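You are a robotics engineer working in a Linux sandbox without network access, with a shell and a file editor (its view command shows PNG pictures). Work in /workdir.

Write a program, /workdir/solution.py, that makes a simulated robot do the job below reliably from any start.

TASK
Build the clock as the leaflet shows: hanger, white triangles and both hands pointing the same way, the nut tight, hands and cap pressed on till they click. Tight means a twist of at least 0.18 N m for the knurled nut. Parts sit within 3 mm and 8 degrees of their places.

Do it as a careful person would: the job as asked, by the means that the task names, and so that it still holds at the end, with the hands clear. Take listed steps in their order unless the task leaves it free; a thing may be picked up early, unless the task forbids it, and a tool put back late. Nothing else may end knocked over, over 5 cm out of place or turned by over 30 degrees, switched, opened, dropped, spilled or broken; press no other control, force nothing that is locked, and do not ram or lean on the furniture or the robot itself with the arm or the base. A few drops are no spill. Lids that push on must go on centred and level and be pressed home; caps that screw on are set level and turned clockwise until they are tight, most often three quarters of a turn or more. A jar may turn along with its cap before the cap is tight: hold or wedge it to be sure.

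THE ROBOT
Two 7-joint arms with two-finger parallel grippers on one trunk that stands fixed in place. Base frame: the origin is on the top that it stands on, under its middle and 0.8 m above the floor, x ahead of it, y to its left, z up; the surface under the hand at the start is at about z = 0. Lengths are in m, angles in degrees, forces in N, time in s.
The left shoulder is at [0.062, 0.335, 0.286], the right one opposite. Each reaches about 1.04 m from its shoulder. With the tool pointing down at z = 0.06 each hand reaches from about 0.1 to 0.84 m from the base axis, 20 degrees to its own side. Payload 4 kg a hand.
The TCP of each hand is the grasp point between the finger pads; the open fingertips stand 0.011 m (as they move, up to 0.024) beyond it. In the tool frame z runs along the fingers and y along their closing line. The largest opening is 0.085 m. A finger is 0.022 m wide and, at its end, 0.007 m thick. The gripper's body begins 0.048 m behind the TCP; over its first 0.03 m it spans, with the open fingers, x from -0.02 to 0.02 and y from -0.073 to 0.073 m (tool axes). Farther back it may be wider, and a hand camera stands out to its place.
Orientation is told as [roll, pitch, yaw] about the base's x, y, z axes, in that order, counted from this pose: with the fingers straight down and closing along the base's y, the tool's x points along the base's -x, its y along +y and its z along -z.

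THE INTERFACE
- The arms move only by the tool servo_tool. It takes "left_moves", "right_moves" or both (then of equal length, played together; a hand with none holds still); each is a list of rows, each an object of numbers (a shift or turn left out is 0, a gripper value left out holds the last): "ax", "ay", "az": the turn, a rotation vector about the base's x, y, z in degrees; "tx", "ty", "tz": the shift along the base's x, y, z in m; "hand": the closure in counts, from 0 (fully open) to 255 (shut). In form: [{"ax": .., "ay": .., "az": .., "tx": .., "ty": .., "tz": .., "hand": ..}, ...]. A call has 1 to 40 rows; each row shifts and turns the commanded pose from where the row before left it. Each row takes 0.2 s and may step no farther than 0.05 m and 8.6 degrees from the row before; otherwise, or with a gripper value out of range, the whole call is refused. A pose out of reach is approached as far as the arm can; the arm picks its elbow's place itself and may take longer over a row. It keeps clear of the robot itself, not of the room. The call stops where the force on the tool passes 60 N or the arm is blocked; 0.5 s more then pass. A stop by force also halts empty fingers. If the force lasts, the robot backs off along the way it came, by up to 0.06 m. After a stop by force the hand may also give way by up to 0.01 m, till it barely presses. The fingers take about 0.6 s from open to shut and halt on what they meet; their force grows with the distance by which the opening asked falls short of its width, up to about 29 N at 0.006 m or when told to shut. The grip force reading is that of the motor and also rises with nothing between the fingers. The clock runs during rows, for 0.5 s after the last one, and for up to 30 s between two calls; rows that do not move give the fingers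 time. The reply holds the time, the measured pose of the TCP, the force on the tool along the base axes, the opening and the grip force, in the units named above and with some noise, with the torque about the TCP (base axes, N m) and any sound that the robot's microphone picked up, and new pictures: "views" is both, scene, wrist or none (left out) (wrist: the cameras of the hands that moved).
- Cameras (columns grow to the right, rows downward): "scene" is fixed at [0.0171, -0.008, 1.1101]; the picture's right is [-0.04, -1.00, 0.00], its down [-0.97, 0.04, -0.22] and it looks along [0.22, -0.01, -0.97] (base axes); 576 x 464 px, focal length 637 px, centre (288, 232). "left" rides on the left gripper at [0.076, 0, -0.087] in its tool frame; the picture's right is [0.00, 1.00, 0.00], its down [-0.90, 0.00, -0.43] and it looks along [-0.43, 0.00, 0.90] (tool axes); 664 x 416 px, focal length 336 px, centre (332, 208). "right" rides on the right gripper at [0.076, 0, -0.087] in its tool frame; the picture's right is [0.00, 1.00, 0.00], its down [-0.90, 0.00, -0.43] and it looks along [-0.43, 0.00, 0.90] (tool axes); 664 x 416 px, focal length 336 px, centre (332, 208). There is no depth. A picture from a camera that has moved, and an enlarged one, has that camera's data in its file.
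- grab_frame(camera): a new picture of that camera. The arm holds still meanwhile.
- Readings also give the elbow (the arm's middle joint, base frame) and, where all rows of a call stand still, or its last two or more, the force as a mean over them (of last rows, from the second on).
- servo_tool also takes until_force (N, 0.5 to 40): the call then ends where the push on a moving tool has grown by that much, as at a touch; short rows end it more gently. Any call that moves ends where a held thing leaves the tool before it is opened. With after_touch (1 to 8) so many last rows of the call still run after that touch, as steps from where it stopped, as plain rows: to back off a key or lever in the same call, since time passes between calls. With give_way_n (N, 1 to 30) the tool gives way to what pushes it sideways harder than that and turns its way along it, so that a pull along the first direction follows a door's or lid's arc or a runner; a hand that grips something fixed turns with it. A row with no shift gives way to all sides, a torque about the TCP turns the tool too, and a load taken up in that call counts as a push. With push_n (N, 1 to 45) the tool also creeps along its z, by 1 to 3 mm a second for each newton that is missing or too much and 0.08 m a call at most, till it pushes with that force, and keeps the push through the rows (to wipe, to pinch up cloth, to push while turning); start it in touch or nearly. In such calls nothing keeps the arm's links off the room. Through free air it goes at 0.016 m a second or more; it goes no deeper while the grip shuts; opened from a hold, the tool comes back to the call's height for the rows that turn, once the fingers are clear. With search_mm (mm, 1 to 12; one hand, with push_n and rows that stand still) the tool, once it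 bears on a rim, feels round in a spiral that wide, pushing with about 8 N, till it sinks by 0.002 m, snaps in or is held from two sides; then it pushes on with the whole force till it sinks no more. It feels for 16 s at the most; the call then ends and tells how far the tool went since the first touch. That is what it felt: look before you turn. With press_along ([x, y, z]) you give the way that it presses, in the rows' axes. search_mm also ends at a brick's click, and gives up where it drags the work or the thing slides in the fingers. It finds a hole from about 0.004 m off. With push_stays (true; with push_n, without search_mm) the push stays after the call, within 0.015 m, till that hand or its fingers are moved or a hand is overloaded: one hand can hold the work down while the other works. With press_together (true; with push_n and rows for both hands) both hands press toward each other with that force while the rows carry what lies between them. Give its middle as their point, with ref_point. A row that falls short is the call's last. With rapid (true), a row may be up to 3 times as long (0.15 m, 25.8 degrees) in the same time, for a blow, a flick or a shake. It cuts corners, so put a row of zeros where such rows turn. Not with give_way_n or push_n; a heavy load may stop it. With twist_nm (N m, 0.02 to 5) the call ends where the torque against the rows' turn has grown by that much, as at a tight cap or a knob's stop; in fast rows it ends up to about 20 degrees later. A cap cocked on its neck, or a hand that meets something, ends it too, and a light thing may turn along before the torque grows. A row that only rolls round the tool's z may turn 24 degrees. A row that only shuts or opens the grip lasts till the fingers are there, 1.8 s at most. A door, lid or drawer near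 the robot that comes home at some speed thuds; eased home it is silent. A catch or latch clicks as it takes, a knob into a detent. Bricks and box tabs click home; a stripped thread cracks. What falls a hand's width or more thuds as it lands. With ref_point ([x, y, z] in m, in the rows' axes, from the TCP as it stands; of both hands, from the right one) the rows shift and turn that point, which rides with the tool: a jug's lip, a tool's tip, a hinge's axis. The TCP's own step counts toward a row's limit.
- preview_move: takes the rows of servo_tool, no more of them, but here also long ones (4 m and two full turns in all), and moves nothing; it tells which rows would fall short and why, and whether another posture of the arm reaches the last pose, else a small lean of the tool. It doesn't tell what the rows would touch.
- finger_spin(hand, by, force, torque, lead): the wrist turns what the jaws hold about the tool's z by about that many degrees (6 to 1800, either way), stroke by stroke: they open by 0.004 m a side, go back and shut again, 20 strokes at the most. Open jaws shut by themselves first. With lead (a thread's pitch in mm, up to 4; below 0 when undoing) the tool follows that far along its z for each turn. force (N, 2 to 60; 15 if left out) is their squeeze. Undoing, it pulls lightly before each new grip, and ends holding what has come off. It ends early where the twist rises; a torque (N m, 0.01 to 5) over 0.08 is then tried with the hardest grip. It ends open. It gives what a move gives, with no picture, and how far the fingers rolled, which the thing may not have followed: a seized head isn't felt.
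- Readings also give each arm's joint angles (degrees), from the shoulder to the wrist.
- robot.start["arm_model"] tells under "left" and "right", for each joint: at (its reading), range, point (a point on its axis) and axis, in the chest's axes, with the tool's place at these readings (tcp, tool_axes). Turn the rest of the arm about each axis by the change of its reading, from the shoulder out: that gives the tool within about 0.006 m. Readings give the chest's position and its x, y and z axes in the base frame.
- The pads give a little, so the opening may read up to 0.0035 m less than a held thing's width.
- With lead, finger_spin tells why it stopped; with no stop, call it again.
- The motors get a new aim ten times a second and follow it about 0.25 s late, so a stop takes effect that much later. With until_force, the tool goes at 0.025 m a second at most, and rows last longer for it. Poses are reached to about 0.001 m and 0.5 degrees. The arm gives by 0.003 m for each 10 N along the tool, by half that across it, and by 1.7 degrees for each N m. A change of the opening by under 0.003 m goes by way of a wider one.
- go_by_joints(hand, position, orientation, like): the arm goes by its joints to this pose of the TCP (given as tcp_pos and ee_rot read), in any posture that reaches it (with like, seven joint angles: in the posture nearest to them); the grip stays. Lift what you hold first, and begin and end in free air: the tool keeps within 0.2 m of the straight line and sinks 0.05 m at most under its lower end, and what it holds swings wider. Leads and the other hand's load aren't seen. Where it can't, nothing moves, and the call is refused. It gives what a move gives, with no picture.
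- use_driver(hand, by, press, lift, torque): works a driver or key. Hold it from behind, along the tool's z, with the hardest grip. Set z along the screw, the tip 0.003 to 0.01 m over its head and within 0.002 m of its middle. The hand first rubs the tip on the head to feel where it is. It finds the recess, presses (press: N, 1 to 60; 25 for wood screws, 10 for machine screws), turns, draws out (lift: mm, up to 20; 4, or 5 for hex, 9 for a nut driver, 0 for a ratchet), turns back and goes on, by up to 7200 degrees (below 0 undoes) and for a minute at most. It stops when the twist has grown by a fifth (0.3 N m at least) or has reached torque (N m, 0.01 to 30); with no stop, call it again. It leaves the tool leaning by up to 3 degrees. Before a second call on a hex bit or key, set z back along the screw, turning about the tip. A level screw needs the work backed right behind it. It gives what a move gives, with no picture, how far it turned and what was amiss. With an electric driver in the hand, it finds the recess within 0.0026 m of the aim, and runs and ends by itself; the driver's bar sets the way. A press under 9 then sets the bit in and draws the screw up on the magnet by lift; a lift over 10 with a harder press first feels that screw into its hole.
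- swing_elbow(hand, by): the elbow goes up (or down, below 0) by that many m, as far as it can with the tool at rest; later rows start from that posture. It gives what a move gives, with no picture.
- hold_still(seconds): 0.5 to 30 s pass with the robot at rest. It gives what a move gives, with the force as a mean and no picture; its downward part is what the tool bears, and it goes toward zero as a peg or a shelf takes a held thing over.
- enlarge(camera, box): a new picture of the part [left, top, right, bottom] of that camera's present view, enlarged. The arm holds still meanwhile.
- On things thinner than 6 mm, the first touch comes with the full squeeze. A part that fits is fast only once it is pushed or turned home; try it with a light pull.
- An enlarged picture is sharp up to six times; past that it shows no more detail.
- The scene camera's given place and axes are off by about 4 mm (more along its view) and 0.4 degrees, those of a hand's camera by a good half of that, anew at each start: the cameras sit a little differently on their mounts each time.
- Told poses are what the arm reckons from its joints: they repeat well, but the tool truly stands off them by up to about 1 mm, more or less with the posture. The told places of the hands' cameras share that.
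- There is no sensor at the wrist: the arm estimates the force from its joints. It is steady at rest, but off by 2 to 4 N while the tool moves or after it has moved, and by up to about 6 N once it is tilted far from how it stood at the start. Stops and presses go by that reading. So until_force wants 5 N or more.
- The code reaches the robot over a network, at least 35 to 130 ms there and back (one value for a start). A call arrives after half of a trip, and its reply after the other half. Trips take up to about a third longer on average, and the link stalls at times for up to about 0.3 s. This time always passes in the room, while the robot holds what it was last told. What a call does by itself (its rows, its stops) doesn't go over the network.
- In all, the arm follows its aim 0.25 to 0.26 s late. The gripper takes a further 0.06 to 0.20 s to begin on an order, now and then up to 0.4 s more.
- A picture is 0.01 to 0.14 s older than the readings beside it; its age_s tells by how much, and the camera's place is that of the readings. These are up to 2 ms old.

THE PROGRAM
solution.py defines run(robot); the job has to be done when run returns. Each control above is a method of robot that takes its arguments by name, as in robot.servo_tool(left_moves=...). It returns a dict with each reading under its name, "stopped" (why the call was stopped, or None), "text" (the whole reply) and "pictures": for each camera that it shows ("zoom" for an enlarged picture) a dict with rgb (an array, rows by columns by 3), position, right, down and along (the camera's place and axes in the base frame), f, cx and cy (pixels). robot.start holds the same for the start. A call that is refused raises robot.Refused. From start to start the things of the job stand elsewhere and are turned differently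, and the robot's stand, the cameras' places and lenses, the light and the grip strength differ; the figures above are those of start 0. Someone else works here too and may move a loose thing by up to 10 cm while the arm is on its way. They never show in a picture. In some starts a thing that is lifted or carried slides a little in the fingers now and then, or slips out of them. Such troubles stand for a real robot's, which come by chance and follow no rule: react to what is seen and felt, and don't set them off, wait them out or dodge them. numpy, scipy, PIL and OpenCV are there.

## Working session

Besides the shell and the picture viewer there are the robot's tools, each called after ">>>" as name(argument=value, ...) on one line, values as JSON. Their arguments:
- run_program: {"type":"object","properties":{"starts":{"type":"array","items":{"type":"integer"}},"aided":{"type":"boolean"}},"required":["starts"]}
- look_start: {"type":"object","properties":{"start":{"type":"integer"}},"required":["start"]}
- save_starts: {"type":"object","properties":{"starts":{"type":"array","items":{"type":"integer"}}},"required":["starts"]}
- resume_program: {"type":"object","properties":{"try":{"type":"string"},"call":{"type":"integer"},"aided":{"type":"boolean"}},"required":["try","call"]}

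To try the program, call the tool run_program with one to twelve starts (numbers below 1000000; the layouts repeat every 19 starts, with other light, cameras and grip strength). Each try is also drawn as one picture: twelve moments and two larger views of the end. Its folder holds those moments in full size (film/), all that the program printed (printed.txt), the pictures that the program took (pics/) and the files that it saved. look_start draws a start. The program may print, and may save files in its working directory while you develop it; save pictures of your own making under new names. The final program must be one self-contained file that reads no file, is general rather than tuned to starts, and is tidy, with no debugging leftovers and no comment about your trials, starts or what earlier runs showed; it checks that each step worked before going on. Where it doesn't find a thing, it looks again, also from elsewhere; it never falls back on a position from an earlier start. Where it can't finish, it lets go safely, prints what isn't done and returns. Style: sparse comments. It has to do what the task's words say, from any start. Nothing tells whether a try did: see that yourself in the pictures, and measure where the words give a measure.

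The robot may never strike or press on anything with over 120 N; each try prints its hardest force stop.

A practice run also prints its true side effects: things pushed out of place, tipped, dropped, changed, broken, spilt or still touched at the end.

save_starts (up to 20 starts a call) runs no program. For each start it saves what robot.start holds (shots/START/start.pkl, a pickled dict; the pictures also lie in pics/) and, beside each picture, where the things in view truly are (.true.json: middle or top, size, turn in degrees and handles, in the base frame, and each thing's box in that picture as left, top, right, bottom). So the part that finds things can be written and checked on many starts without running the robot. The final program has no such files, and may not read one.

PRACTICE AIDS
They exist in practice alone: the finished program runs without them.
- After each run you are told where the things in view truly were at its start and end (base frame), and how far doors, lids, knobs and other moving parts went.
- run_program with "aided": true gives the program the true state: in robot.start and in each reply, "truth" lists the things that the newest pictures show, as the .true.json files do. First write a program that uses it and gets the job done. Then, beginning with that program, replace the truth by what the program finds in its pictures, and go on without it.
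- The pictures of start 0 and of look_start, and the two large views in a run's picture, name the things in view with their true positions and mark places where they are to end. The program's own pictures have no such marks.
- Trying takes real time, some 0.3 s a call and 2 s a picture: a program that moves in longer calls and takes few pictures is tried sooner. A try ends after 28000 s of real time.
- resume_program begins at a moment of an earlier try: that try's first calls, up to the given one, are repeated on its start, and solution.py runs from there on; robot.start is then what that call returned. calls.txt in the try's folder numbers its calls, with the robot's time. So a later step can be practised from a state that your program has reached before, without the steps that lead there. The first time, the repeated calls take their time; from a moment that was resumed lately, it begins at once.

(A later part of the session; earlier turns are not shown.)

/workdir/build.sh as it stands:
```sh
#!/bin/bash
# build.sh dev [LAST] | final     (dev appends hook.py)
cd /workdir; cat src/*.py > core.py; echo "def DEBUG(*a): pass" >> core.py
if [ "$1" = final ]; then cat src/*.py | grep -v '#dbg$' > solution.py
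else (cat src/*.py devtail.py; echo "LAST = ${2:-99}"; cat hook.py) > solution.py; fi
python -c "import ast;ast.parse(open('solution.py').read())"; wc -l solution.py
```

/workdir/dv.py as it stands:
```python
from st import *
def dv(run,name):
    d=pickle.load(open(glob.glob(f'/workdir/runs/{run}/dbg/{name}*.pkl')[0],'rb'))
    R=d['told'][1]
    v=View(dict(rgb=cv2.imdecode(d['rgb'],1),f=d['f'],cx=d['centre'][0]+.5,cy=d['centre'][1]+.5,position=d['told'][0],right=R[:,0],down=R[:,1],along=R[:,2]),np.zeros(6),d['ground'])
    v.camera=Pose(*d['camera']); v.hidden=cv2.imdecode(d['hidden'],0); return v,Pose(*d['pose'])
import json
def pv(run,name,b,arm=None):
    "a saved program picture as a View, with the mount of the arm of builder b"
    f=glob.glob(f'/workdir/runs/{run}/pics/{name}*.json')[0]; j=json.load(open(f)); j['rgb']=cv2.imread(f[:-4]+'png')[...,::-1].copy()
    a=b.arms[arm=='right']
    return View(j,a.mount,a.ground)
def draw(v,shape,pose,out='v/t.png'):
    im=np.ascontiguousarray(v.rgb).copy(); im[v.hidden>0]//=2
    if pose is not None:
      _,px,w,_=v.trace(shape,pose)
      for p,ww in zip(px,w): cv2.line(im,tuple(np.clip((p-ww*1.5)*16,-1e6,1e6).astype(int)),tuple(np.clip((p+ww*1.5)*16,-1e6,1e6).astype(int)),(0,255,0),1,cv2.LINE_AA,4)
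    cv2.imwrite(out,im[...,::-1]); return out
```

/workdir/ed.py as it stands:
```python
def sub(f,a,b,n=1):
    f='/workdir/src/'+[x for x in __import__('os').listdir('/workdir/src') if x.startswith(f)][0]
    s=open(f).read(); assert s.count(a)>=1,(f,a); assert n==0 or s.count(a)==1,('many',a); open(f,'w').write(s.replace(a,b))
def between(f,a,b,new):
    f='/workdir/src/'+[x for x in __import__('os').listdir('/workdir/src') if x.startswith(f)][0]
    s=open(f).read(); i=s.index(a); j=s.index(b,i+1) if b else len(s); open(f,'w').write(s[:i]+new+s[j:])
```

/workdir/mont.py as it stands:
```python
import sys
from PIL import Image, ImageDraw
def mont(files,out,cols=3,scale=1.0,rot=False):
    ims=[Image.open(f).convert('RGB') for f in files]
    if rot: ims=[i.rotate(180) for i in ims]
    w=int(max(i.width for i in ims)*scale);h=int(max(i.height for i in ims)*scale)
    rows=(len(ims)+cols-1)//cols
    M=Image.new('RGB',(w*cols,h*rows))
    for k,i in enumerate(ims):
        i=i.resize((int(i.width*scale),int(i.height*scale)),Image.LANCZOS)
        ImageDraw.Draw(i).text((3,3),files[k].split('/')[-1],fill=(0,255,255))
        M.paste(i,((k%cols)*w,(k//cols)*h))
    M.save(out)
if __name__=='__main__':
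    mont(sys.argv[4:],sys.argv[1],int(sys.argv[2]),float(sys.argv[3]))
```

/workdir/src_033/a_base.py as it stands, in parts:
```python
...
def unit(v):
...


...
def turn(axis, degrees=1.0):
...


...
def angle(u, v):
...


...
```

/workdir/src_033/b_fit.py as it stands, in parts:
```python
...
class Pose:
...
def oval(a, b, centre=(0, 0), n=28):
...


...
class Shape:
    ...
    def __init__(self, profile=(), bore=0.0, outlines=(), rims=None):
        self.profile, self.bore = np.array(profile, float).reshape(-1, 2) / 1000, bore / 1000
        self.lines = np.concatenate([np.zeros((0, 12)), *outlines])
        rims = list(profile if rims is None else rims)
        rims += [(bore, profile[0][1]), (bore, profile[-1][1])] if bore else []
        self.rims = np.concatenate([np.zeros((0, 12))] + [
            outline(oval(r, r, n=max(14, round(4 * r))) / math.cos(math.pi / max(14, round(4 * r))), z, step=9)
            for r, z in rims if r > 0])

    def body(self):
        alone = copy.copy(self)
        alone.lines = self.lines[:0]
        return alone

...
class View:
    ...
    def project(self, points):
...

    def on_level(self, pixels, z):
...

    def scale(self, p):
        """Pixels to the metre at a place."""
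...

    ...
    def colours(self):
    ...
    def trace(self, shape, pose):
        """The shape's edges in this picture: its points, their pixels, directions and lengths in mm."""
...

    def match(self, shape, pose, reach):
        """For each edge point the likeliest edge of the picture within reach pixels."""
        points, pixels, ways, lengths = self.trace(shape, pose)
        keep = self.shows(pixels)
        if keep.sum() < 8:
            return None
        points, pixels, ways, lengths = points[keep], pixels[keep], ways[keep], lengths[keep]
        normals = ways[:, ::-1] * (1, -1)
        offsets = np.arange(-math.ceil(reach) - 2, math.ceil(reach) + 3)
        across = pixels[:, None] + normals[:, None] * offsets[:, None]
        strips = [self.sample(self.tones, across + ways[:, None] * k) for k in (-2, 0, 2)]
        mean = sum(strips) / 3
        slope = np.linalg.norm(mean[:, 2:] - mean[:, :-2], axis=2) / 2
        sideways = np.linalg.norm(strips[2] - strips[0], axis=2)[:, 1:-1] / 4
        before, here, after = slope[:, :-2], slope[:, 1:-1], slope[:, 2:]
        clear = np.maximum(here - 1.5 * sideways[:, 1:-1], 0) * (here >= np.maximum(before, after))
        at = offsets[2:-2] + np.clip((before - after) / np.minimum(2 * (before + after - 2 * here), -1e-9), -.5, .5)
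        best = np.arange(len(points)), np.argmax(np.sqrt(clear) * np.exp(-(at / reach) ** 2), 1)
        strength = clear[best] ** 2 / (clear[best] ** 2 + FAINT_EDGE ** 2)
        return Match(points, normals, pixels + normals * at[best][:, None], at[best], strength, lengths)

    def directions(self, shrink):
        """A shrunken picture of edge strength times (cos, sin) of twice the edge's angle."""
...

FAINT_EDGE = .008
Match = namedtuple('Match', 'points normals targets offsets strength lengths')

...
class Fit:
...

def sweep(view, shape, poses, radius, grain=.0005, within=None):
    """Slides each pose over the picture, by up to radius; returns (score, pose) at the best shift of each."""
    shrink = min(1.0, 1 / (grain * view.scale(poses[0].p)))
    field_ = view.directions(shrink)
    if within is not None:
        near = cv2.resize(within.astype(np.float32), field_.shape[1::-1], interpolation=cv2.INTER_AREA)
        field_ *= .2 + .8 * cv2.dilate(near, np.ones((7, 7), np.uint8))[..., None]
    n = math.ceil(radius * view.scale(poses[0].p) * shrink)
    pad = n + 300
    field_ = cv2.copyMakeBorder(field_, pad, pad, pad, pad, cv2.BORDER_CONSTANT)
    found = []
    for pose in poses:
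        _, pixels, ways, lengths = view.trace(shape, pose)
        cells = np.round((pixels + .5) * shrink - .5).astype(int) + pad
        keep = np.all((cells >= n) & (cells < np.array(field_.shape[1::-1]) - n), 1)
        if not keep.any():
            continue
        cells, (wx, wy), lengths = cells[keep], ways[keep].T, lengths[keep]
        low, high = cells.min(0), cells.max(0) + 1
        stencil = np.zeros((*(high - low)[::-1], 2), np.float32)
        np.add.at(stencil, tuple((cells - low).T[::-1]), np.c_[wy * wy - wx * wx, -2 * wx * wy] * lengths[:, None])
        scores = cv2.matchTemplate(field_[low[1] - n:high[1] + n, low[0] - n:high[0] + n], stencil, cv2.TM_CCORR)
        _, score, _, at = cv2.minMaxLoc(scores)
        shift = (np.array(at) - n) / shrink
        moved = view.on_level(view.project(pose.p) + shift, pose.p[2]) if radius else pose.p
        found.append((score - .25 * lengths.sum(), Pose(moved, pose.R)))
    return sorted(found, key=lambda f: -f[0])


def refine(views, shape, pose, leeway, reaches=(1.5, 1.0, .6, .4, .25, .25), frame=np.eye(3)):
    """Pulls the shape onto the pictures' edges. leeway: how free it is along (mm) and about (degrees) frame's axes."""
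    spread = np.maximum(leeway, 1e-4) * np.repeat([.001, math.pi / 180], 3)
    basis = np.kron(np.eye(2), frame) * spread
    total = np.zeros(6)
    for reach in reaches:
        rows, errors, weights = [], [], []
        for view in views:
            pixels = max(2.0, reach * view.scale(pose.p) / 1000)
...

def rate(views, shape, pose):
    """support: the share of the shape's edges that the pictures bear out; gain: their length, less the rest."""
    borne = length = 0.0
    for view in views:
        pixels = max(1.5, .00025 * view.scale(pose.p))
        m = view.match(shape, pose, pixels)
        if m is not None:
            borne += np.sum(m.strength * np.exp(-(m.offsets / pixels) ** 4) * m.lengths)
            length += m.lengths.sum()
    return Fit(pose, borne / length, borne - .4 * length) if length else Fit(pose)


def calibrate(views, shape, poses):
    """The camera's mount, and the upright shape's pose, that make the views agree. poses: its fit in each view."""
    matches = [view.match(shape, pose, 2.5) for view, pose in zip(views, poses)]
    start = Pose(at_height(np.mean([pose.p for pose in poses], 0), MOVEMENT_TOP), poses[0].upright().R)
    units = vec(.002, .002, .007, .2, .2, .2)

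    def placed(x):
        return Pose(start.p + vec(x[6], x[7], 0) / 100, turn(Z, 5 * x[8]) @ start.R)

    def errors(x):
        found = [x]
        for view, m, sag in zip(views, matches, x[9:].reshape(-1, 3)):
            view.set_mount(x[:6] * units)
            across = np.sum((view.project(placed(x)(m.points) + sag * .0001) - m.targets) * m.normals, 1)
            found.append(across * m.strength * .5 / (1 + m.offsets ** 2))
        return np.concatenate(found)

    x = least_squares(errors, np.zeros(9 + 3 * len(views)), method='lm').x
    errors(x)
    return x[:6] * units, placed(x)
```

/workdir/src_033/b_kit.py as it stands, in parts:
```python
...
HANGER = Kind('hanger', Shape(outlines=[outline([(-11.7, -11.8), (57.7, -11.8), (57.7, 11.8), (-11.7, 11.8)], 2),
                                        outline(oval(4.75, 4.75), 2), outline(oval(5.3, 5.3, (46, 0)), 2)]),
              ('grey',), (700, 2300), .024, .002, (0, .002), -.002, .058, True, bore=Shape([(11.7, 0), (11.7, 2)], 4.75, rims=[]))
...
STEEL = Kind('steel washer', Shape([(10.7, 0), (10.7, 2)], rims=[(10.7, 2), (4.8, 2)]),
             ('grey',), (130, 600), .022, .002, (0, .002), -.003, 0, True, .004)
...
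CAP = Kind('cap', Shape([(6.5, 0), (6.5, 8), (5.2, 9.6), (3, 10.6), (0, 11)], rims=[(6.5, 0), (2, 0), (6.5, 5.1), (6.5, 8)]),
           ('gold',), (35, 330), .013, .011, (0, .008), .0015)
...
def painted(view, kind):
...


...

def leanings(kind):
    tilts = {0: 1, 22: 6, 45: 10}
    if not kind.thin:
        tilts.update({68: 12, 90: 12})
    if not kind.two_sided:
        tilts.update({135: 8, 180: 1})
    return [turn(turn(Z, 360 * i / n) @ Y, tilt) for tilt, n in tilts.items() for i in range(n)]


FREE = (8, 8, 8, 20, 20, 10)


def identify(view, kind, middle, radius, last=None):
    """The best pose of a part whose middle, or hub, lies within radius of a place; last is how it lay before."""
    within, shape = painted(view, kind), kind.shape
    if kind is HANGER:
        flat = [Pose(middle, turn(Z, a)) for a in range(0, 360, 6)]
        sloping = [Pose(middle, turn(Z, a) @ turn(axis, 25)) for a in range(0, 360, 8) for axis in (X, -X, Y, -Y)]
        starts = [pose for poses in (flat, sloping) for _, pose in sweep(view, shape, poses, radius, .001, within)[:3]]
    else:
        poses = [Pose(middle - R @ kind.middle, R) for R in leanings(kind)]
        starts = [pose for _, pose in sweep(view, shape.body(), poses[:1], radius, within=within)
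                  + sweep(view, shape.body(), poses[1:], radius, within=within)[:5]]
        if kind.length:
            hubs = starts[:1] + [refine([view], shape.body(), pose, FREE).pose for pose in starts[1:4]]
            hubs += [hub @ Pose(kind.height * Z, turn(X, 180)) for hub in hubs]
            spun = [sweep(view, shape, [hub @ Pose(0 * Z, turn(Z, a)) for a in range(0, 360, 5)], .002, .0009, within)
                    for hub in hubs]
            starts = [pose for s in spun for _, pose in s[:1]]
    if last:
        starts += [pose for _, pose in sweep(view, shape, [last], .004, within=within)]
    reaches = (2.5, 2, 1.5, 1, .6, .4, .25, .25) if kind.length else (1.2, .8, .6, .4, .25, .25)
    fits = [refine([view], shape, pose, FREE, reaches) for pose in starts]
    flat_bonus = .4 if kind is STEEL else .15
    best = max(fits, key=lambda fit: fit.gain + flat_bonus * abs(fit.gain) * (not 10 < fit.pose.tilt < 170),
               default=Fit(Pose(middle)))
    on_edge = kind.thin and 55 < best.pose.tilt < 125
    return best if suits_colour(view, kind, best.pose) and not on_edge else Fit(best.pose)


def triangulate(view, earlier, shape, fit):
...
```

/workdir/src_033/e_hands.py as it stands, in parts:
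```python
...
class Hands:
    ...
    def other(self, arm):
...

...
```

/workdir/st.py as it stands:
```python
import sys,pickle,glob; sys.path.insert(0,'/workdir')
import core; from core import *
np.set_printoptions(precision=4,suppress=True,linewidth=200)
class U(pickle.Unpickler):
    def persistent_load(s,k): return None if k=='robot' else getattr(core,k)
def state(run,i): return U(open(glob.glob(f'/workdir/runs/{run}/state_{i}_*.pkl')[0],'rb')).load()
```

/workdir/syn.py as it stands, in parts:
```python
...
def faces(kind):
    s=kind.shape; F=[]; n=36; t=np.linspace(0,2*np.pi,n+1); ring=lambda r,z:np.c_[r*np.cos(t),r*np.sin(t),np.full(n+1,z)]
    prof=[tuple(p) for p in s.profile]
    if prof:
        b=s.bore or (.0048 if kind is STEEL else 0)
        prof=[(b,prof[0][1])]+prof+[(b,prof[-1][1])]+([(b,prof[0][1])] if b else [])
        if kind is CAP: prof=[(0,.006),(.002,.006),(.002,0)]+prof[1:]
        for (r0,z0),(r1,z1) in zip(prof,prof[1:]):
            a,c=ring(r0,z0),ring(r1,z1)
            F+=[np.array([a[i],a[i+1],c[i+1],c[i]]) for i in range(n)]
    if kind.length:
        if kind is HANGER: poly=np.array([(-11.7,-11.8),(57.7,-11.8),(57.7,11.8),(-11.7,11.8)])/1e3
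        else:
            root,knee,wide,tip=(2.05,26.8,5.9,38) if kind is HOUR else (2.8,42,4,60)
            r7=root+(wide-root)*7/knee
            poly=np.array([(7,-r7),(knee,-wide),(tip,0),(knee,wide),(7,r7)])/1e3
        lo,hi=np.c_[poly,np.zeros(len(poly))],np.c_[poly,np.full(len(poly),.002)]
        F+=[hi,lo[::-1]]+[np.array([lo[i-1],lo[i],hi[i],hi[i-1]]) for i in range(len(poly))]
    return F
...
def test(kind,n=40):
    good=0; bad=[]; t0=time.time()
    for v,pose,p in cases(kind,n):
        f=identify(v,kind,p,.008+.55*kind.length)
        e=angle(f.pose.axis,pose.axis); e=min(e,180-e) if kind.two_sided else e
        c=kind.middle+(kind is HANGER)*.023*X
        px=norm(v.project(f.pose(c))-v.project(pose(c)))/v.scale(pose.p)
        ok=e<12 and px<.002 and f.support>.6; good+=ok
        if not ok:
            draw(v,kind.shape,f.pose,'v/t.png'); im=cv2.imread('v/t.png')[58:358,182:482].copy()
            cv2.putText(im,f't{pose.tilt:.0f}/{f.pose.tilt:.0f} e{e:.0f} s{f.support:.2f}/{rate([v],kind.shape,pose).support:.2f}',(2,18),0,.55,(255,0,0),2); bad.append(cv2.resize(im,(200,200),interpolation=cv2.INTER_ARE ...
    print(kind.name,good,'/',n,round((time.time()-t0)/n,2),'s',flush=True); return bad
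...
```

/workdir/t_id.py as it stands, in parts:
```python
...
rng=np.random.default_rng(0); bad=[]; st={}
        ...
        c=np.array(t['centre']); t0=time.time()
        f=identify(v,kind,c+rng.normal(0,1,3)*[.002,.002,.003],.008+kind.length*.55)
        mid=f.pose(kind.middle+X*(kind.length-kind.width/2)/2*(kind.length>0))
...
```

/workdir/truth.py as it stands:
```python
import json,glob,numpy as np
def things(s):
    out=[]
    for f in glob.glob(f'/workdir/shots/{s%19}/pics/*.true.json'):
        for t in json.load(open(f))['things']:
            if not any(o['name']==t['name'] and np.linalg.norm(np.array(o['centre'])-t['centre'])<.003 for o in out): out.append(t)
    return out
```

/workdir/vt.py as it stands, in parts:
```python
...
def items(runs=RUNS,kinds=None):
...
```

View /workdir/v/m.png

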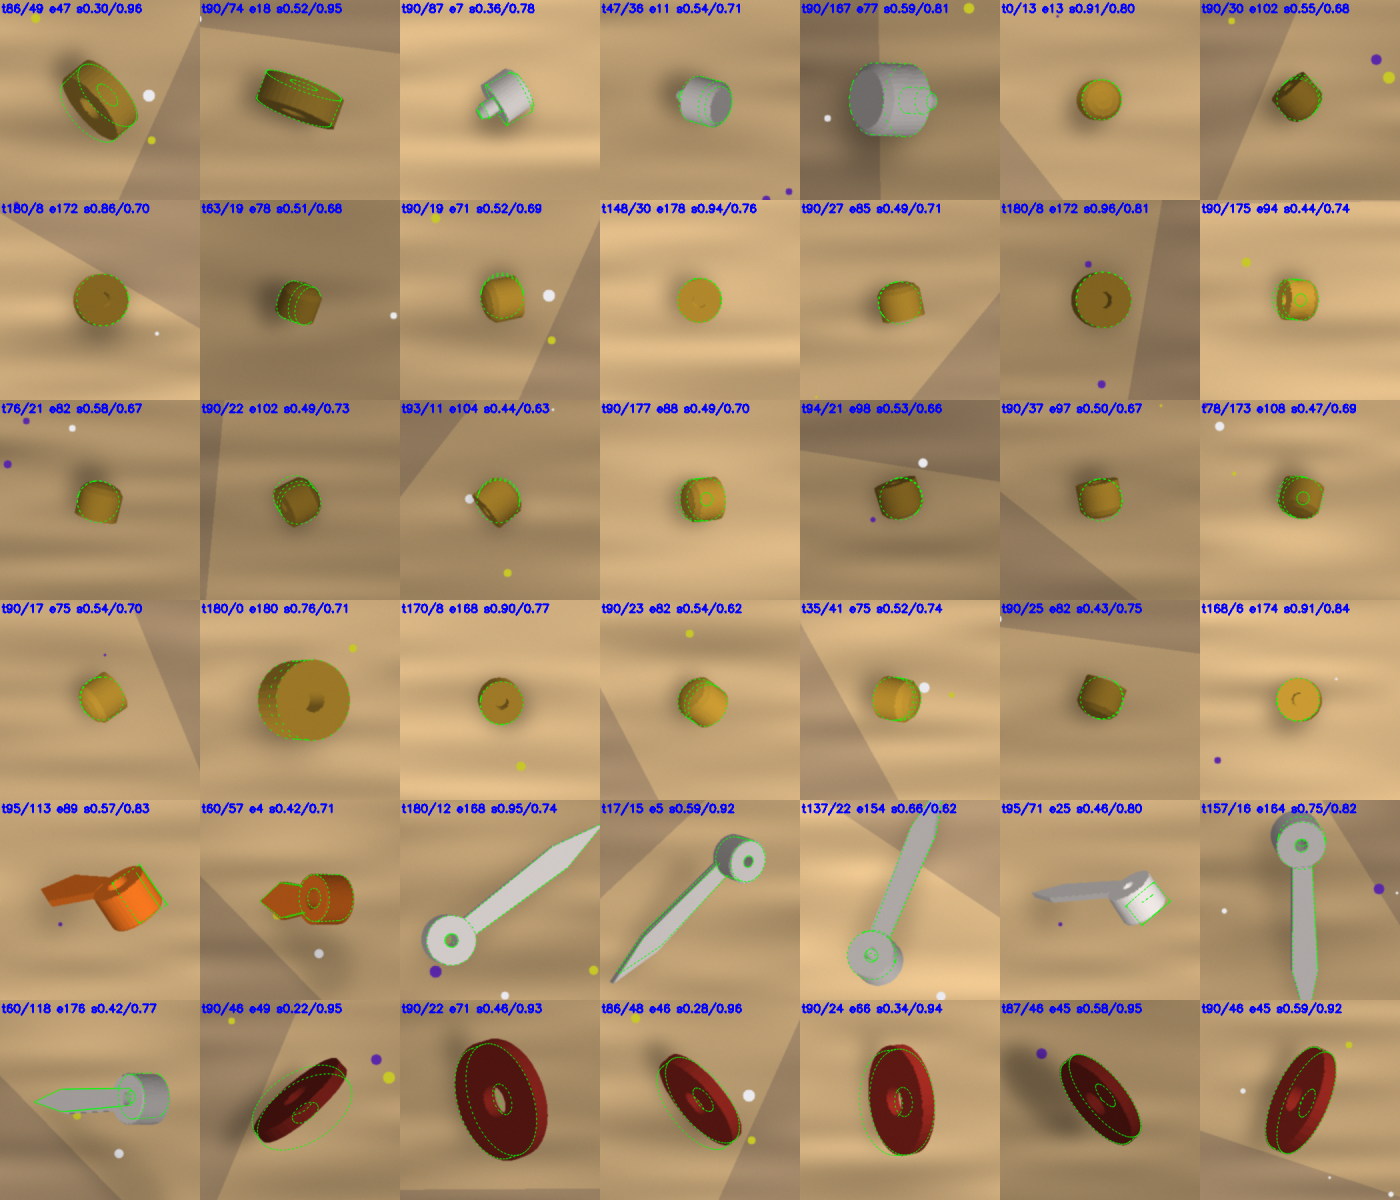

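```bash
cd /workdir; python - <<'E'
from truth import *
seen={}
for s in range(19):
    T=things(s); b=[t for t in T if t['name']=='clock kit board']
    for t in T:
        if t['centre'][2]>.04 or 'leaf' in t['name']:
            seen.setdefault(t['name'],[]).append((s,np.round(t['centre'],2).tolist(),t.get('size'),t.get('yaw'),t.get('tilt'), np.round(np.array(t['centre'])-b[0]['centre'],3).tolist() if b else None))
for k,v in seen.items():
    print(k,len(v),v[0][2], 'x',min(a[1][0] for a in v),max(a[1][0] for a in v),'y',min(a[1][1] for a in v),max(a[1][1] for a in v))
print([(a[5],a[3],a[4]) for a in seen['clock leaflet']])
E
python mont.py v/m.png 2 1 start0/pics/000_scene.png runs/033_start131/pics/190_left.png runs/033_start131/pics/177_left.png runs/033_start131/pics/183_left.png
```

```text
poured clock face 19 [0.21, 0.144, 0.006] x 0.35 0.4 y 0.04 0.34
clock leaflet 15 [0.42, 0.193, 0.265] x 0.55 0.6 y -0.1 0.1
jar lid 4 [0.054, 0.054, 0.015] x 0.69 0.74 y -0.15 0.4
jar of magenta paint 1 [0.064, 0.064, 0.096] x 0.76 0.76 y 0.21 0.21
blower switch 8 None x 0.44 0.49 y 0.3 0.55
mixing cup 2 [0.072, 0.068, 0.085] x 0.44 0.44 y -0.58 -0.54
clock movement 9 [0.056, 0.056, 0.066] x 0.28 0.34 y -0.11 0.14
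[(None, -90.0, 0), (None, -90.0, 0), (None, -90.0, 0), (None, -90.0, 0), ([0.26, 0.01, 0.103], -90.0, 0), (None, -90.0, 0), (None, -90.0, 0), (None, -90.0, 0), ([0.26, 0.01, 0.103], -90.0, 0), (None, -90.0, 0), ([0.26, 0.01, 0.103], -90.0, 0), ([0.26, 0.01, 0.103], -90.0, 0), (None, -90.0, 0), ([0.26, 0.01, 0.103], -90.0, 0), ([0.26, 0.01, 0.103], -90.0, 0)]
```

View /workdir/v/m.png

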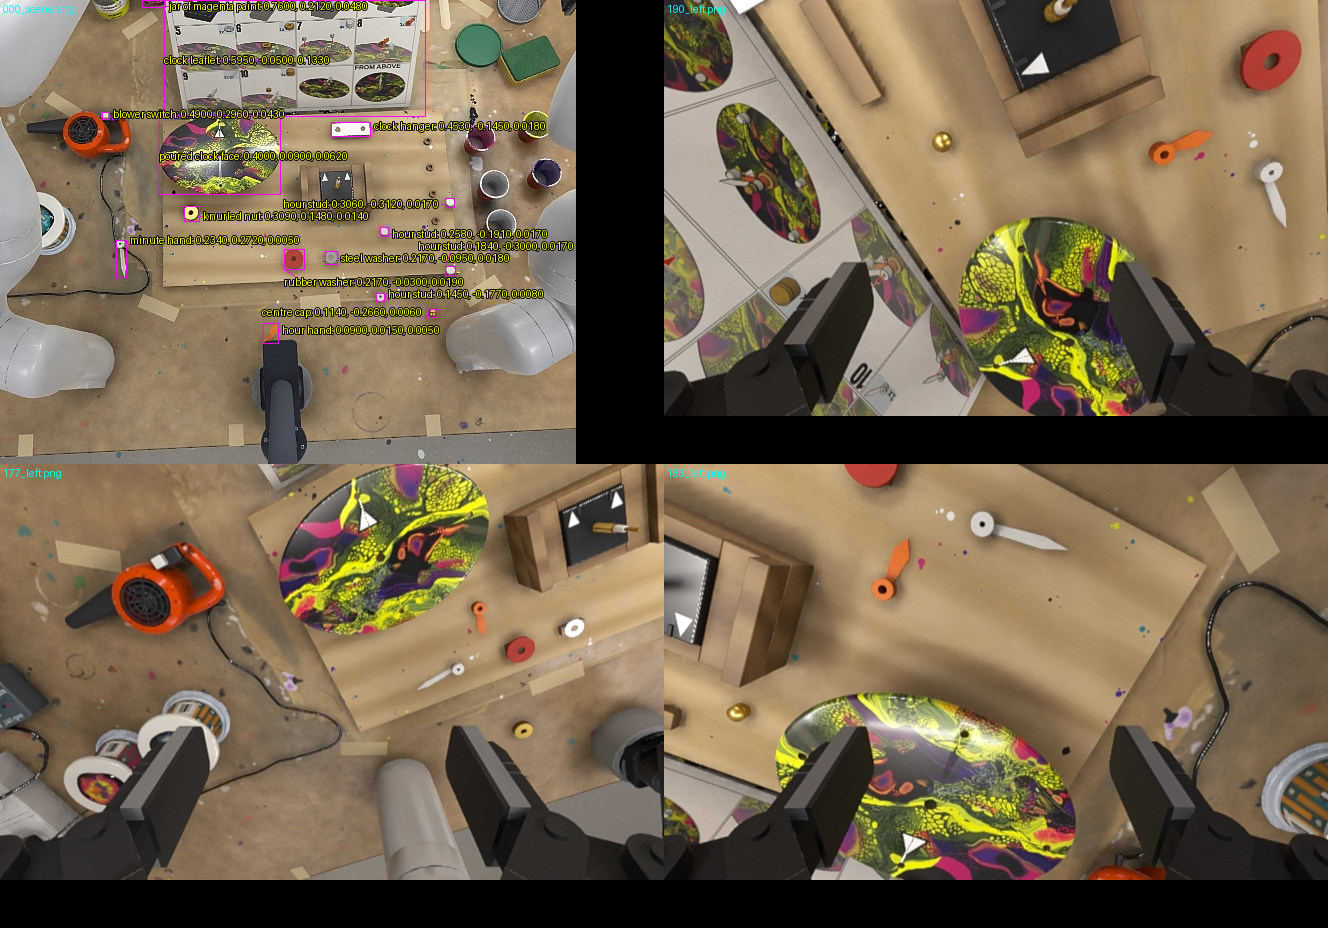

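```bash
cd /workdir; cat > p1.py <<'E'
from ed import *
sub('b_fit','''        rims = list(profile if rims is None else rims)
''','''        rings = [np.c_[oval(r, r, n=20), np.full(20, z)] for r, z in self.profile]
        self.pieces = [np.r_[a, b] for a, b in zip(rings, rings[1:]) if b[0, 2] > a[0, 2]]
        self.pieces += [self.lines[:, :3]] * bool(outlines)
        rims = list(profile if rims is None else rims)
''')
sub('b_fit','''        alone.lines = self.lines[:0]
''','''        alone.lines, alone.pieces = self.lines[:0], self.pieces[:len(self.pieces) - bool(len(self.lines))]
''')
sub('b_fit','''    def match(self, shape, pose, reach):''','''    def silhouette(self, shape, pose, size, shrink=1.0, corner=0):
        mask = np.zeros(size, np.uint8)
        for piece in shape.pieces:
            pixels = np.clip((self.project(pose(piece)) + .5) * shrink - .5 - corner, -9999, 9999)
            cv2.fillConvexPoly(mask, cv2.convexHull(np.round(8 * pixels).astype(np.int32)), 1, shift=3)
        return mask

    def match(self, shape, pose, reach):''')
between('b_fit','def sweep(','def refine(','''def sweep(view, shape, poses, radius, grain=.0005, cover=None):
    """Slides each pose over the picture, by up to radius; returns (score, pose) at the best shift of each.
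    cover: for each pixel, what a square mm is worth if the shape covers it."""
    shrink = min(1.0, 1 / (grain * view.scale(poses[0].p)))
    cells_per_mm = view.scale(poses[0].p) * shrink / 1000
    field_ = view.directions(shrink)
    if cover is not None:
        cover = cv2.resize(cover, field_.shape[1::-1], interpolation=cv2.INTER_AREA)
        near = cv2.dilate(np.clip(cover / COVER, 0, 1), np.ones((7, 7), np.uint8))
        field_ = np.dstack([field_ * (.3 + .7 * near[..., None]), cover / cells_per_mm ** 2]).astype(np.float32)
    n = math.ceil(1000 * radius * cells_per_mm)
    pad = n + 300
    field_ = cv2.copyMakeBorder(field_, pad, pad, pad, pad, cv2.BORDER_CONSTANT)
    found = []
    for pose in poses:
        _, pixels, ways, lengths = view.trace(shape, pose)
        cells = np.round((pixels + .5) * shrink - .5).astype(int) + pad
        keep = np.all((cells >= n) & (cells < np.array(field_.shape[1::-1]) - n), 1)
        if not keep.any():
            continue
        cells, (wx, wy), lengths = cells[keep], ways[keep].T, lengths[keep]
        low, high = cells.min(0), cells.max(0) + 1
        stencil = np.zeros((*(high - low)[::-1], field_.shape[2]), np.float32)
        np.add.at(stencil[..., :2], tuple((cells - low).T[::-1]),
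                  np.c_[wy * wy - wx * wx, -2 * wx * wy] * lengths[:, None])
        if cover is not None:
            stencil[..., 2] = view.silhouette(shape, pose, stencil.shape[:2], shrink, low - pad)
        scores = cv2.matchTemplate(field_[low[1] - n:high[1] + n, low[0] - n:high[0] + n], stencil, cv2.TM_CCORR)
        _, score, _, at = cv2.minMaxLoc(scores)
        shift = (np.array(at) - n) / shrink
        moved = view.on_level(view.project(pose.p) + shift, pose.p[2]) if radius else pose.p
        found.append((score - .25 * lengths.sum(), Pose(moved, pose.R)))
    return sorted(found, key=lambda f: -f[0])


''')
sub('b_fit','FAINT_EDGE = .008\n','FAINT_EDGE, COVER = .008, .15\n')
between('b_fit','def rate(','def calibrate(','''def rate(views, shape, pose):
    """support: the share of the shape's edges that the pictures bear out.
    gain: the length of picture edge that the shape accounts for, less something for its edges that aren't there."""
    borne = length = gain = 0.0
    for view in views:
        pixels = max(1.5, .00025 * view.scale(pose.p))
        m = view.match(shape, pose, pixels)
        if m is not None:
            shares = m.strength * np.exp(-(m.offsets / pixels) ** 4)
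            apart = (m.targets[:, None] - m.targets) * 1000 / view.scale(pose.p)
            across = np.sum(apart * m.normals[:, None], 2)
            overlap = np.exp(-np.sum(apart ** 2, 2) / 4 - (across / .3) ** 2) @ m.lengths / 3.5
            gain += np.sum((shares - .4) * m.lengths / np.maximum(overlap, 1))
            borne += shares @ m.lengths
            length += m.lengths.sum()
    return Fit(pose, borne / length, gain) if length else Fit(pose)


''')
between('b_kit','def leanings(',None,'''def leanings(kind):
    tilts = range(0, 61 if kind in (HANGER, STEEL) else 91 if kind.two_sided else 181, 15)
    rings = {tilt: max(1, round(20 * math.sin(math.radians(tilt)))) for tilt in tilts}
    return [turn(turn(Z, 360 * i / n) @ Y, tilt) for tilt, n in rings.items() for i in range(n)]


FREE = (8, 8, 8, 20, 20, 10)


def identify(view, kind, middle, radius, last=None):
    """The likely poses, the best first, of a part whose middle or hub lies within radius of a place.
    last: how it lay before."""
    shape, own = kind.shape, painted(view, kind) & (view.hidden == 0)
    cover = COVER * (own - 1.0 * (view.colours['table'] & (view.hidden == 0))).astype(np.float32)

    def best(shape, poses, n, radius=radius, grain=.0005):
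        return [pose for _, pose in sweep(view, shape, poses, radius, grain, cover)[:n]]

    poses = [Pose(middle - R @ kind.middle, R) for R in leanings(kind)]
    if kind is HANGER:
        flat = best(shape, [Pose(middle, turn(Z, a)) for a in range(0, 360, 6)], 2, grain=.001)
        sloping = best(shape, [Pose(middle, turn(Z, a) @ turn(axis, slope)) for a in range(0, 360, 8)
                               for axis in (X, -X, Y, -Y) for slope in (20, 45)], 4, grain=.001)
        starts = [pose @ end for pose in flat + sloping for end in (Pose(0 * X), Pose(.046 * X, turn(Z, 180)))]
    else:
        starts = best(shape.body(), poses[:1], 1) + best(shape.body(), poses[1:], 5 if kind.length else 10)
        if kind.length:
            hubs = starts[:1] + [refine([view], shape.body(), pose, FREE).pose for pose in starts[1:]]
            hubs += [hub @ Pose(kind.height * Z, turn(X, 180)) for hub in hubs]
            spun = [[hub @ Pose(0 * Z, turn(Z, a)) for a in range(0, 360, 6)] for hub in hubs]
            starts = [pose for poses in spun for pose in best(shape, poses, 1, .002, .0009)]
    if last:
        starts += best(shape, [last], 1, .004)
    reaches = (2.5, 2, 1.5, 1, .6, .4, .25, .25) if kind.length else (1.2, .8, .6, .4, .25, .25)
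    found = []
    for pose in starts:
        fit = refine([view], shape, pose, FREE, reaches)
        inside = (view.silhouette(shape, fit.pose, own.shape) > 0) & (view.hidden == 0)
        if own[inside].sum() > .35 * inside.sum():
            fit.gain += cover[inside].sum() * (1000 / view.scale(fit.pose.p)) ** 2
            fit.gain *= 1 + (.25 if kind is STEEL else .08) * (not 10 < fit.pose.tilt < 170)
            found.append(fit)
    found.sort(key=lambda fit: -fit.gain)
    return [fit for i, fit in enumerate(found)
            if all(angle(fit.pose.axis, other.pose.axis) > 15 for other in found[:i])]


def triangulate(view, earlier, shape, fit):
    """Fits a part to this picture and an earlier one, which settles how far off it is and which way it leans."""
    ray = unit(fit.pose.p - view.camera.p)
    poses = [Pose(fit.pose.p + by * ray, fit.pose.R) for by in np.arange(-.02, .021, .002)]
    fits = [refine([view, earlier], shape, start, FREE, (2, 1.5, 1, .6, .4, .25, .25))
            for _, start in sweep(earlier, shape, poses, .001)[:3]]
    return max(fits, key=lambda f: f.gain, default=Fit(fit.pose))
''')
E
python p1.py; ./build.sh dev; sed -i 's/f=identify(v,kind,p,.008+.55\*kind.length)/f=(identify(v,kind,p,.008+.55*kind.length)+[Fit(Pose(p))])[0]/' syn.py; python syn.py NUT STUD CAP HOUR MINUTE RUBBER STEEL HANGER
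```

```text
2133 solution.py
knurled nut 40 / 40 0.29 s
stud 40 / 40 0.39 s
cap 19 / 40 0.39 s
hour hand 38 / 40 1.76 s
minute hand 35 / 40 2.24 s
rubber washer 40 / 40 0.32 s
steel washer 38 / 40 0.18 s
hanger 39 / 40 1.31 s
```

View /workdir/v/m.png

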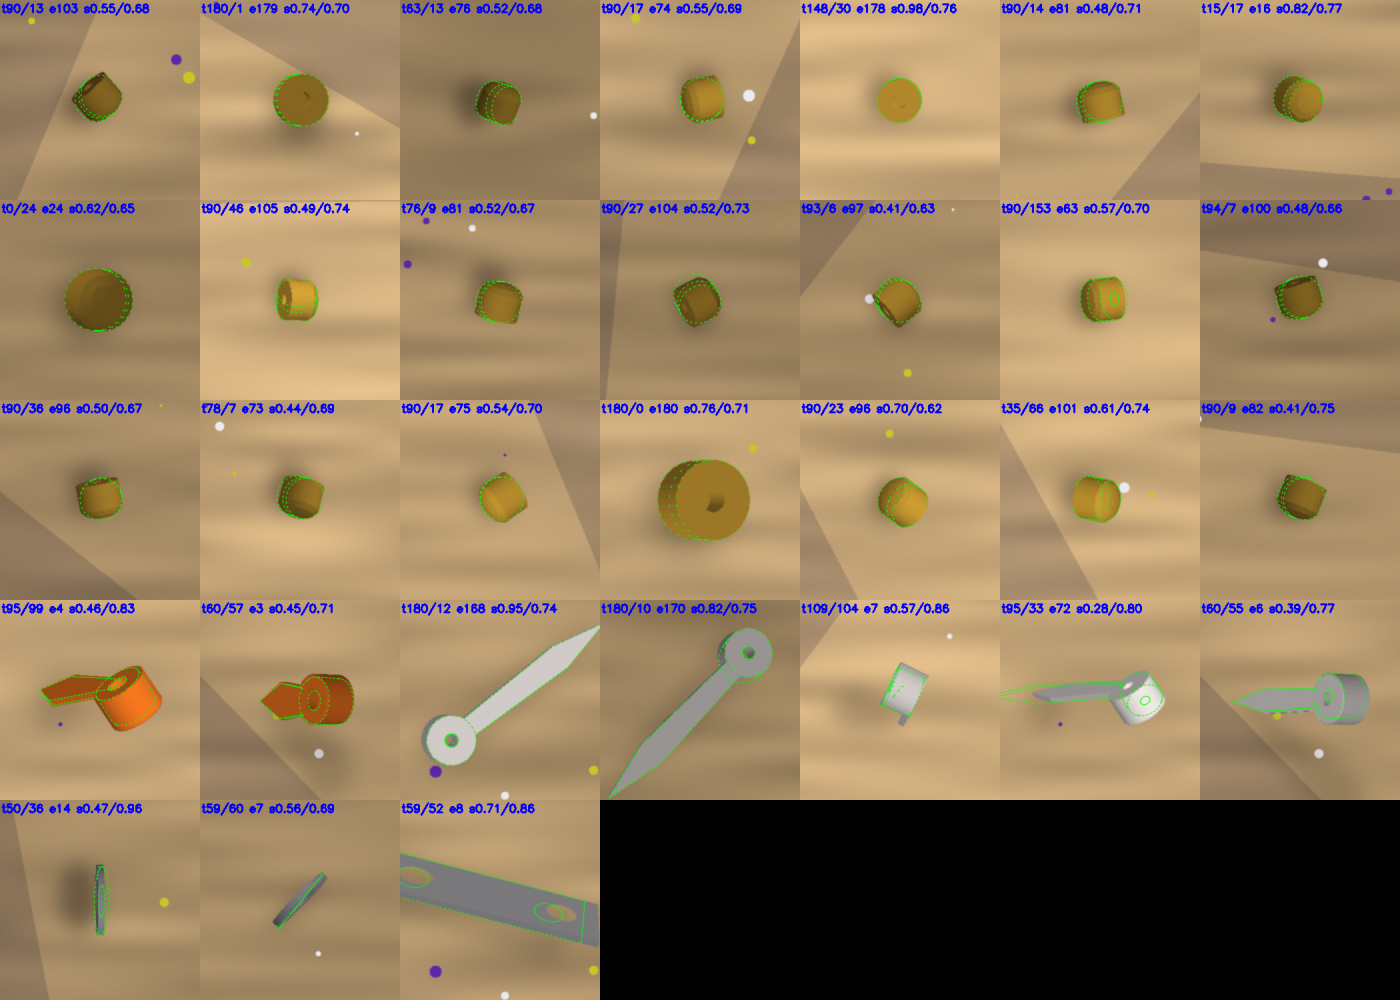

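```bash
cd /workdir; python - <<'E'
from dv import *
ims=[]
for run,names in (('033_start116',['088','089','090','091','093','094']),('031_start121',[]),('031_start115',[]),('031_start122',[])):
    if not names:
        L=[l for l in open(f'runs/{run}/log.txt')]
        fs=sorted(glob.glob(f'runs/{run}/dbg/*.pkl')); 
        i=max(i for i,f in enumerate(fs) if 'shaft' in f); names=[fs[j].split('/')[-1][:3] for j in (i-3,i-1,i+1,i+2)]
    for n in names:
        v,p=dv(run,n); c=v.project(p(CAP.middle)); s=v.scale(p.p)*.011
        M=np.array([[110/s,0,110-c[0]*110/s],[0,110/s,110-c[1]*110/s]]); im=cv2.warpAffine(v.rgb,M,(220,220),flags=cv2.INTER_CUBIC)
        for q in v.trace(CAP.shape,p)[1]: cv2.circle(im,tuple((M@[*q,1]).round().astype(int)),0,(0,255,0))
        ims.append(im[...,::-1])
cv2.imwrite('v/m.png',np.vstack([np.hstack(ims[i:i+6]) for i in range(0,18,6)]))
E
```

```text
(no output)
```

View /workdir/v/m.png

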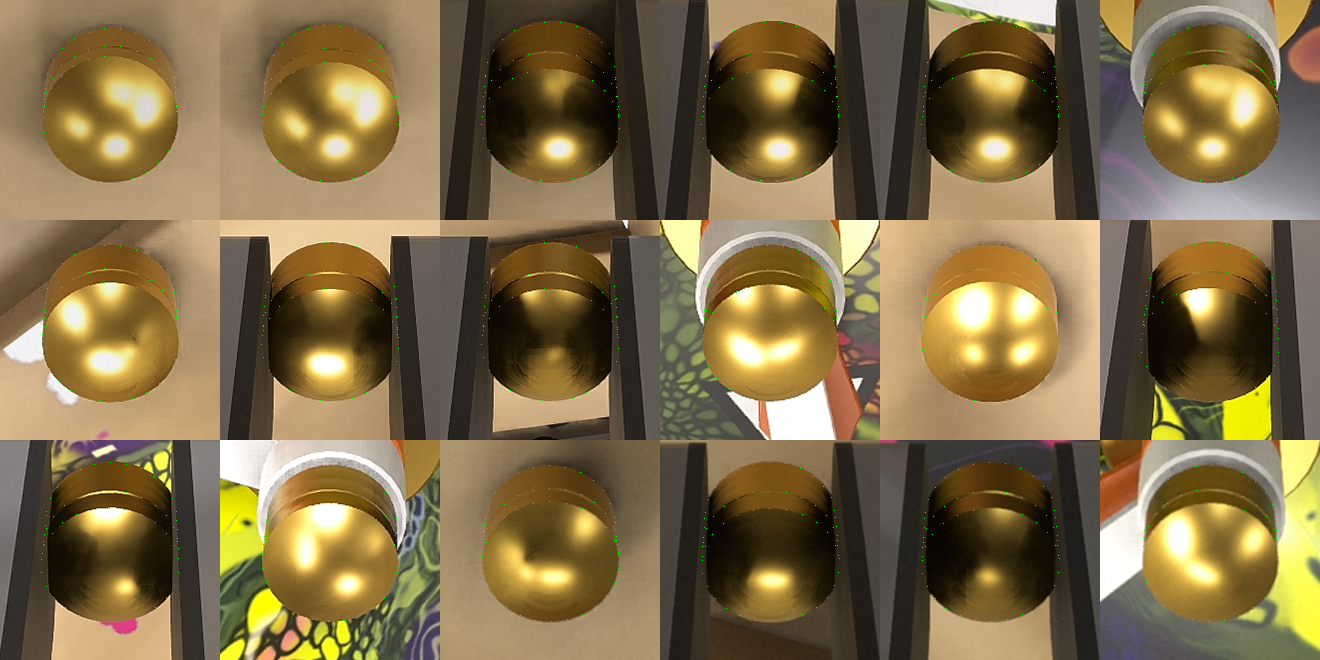

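```bash
cd /workdir; cat > p2.py <<'E'
from ed import *
sub('b_kit','''def identify(''','''def unlike(things, degrees, pose=lambda thing: thing):
    """Leaves out each thing whose axis points nearly the same way as that of one before it."""
    kept = []
    for thing in things:
        if all(angle(pose(thing).axis, pose(other).axis) > degrees for other in kept):
            kept.append(thing)
    return kept


def identify(''')
sub('b_kit','''        starts = best(shape.body(), poses[:1], 1) + best(shape.body(), poses[1:], 5 if kind.length else 10)
''','''        starts = best(shape.body(), poses[:1], 1)
        starts += unlike(best(shape.body(), poses[1:], 200), 25)[:5 if kind.length else 24 if kind is CAP else 8]
''')
between('b_kit','''    found.sort(key''','def triangulate','''    return unlike(sorted(found, key=lambda fit: -fit.gain), 15, lambda fit: fit.pose)


''')
E
python p2.py; ./build.sh dev; python - <<'E'
s=open('/workdir/syn.py').read()
s=s.replace("if kind is CAP: prof=[(0,.006),(.002,.006),(.002,0)]+prof[1:]","if kind is CAP: prof=[(0,.006),(.002,.006),(.002,0),(.0065,0),(.0065,.0049),(.0063,.0051),(.0065,.0053)]+prof[2:]")
open('/workdir/syn.py','w').write(s)
s=open('/workdir/t_id.py').read()
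s=s.replace("f=identify(v,kind,c+rng.normal(0,1,3)*[.002,.002,.003],.008+kind.length*.55)","f=(identify(v,kind,c+rng.normal(0,1,3)*[.002,.002,.003],.008+kind.length*.55)+[Fit(Pose(c))])[0]")
open('/workdir/t_id.py','w').write(s)
E
python syn.py NUT STUD CAP RUBBER & python t_id.py; wait
```

```text
2141 solution.py
knurled nut 40 / 40 0.3 s
stud 39 / 40 0.41 s
cap 33 / 40 0.47 s
rubber washer 39 / 40 0.3 s
('hanger', 'hov') 11 / 12 sup min/med 0.99 0.99 err [1.4 2.3] tilt [0.4 0.9] t 1.29
('hanger', 'nea') 10 / 12 sup min/med 0.97 0.98 err [1.9 2.4] tilt [2.2 5.4] t 1.27
('rubber', 'hov') 12 / 12 sup min/med 0.78 0.95 err [1.8 2.6] tilt [2.  2.2] t 0.28
('rubber', 'nea') 12 / 12 sup min/med 0.73 0.88 err [1.3 1.8] tilt [1.4 4.7] t 0.28
('steel', 'hov') 10 / 12 sup min/med 0.78 0.87 err [3.8 4.5] tilt [3.1 6.8] t 0.15
('steel', 'nea') 12 / 12 sup min/med 0.72 0.84 err [2.4 2.9] tilt [0.4 4.5] t 0.14
('stud', 'far') 103 / 111 sup min/med 0.64 0.89 err [1.6 3.7] tilt [0.4 1. ] t 0.39
('stud', 'hov') 52 / 52 sup min/med 0.64 0.9 err [1.3 2.2] tilt [0.4 1.5] t 0.4
('stud', 'nea') 52 / 52 sup min/med 0.68 0.92 err [1.  1.7] tilt [0.2 0.4] t 0.39
('nut', 'far') 25 / 26 sup min/med 0.57 0.83 err [3.3 7.1] tilt [2.2 3. ] t 0.26
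('nut', 'hov') 12 / 12 sup min/med 0.61 0.87 err [2.3 4.2] tilt [1.3 3.6] t 0.26
('nut', 'nea') 10 / 11 sup min/med 0.73 0.81 err [1.  2.4] tilt [1.4 3.2] t 0.25
('hour', 'far') 26 / 28 sup min/med 0.73 0.87 err [3.8 9.6] tilt [2.3 3.4] t 1.64
('hour', 'hov') 8 / 11 sup min/med 0.72 0.86 err [1.  2.1] tilt [0.7 2.2] t 1.64
('hour', 'nea') 11 / 11 sup min/med 0.75 0.85 err [1.9 3.5] tilt [1.1 2.3] t 1.6
('minute', 'far') 25 / 30 sup min/med 0.66 0.82 err [2.8 7.4] tilt [2.5 4. ] t 2.06
('minute', 'hov') 12 / 12 sup min/med 0.76 0.93 err [1.8 3.8] tilt [0.9 3.3] t 2.05
('minute', 'nea') 10 / 12 sup min/med 0.84 0.95 err [1.5 2.7] tilt [0.7 2.7] t 1.99
('cap', 'far') 26 / 28 sup min/med 0.63 0.81 err [1.9 3.8] tilt [0.7 2. ] t 0.44
('cap', 'hov') 13 / 13 sup min/med 0.77 0.81 err [2.3 3.3] tilt [0.5 1.6] t 0.45
('cap', 'nea') 13 / 13 sup min/med 0.84 0.88 err [0.9 1.4] tilt [0.3 0.5] t 0.44
29
```

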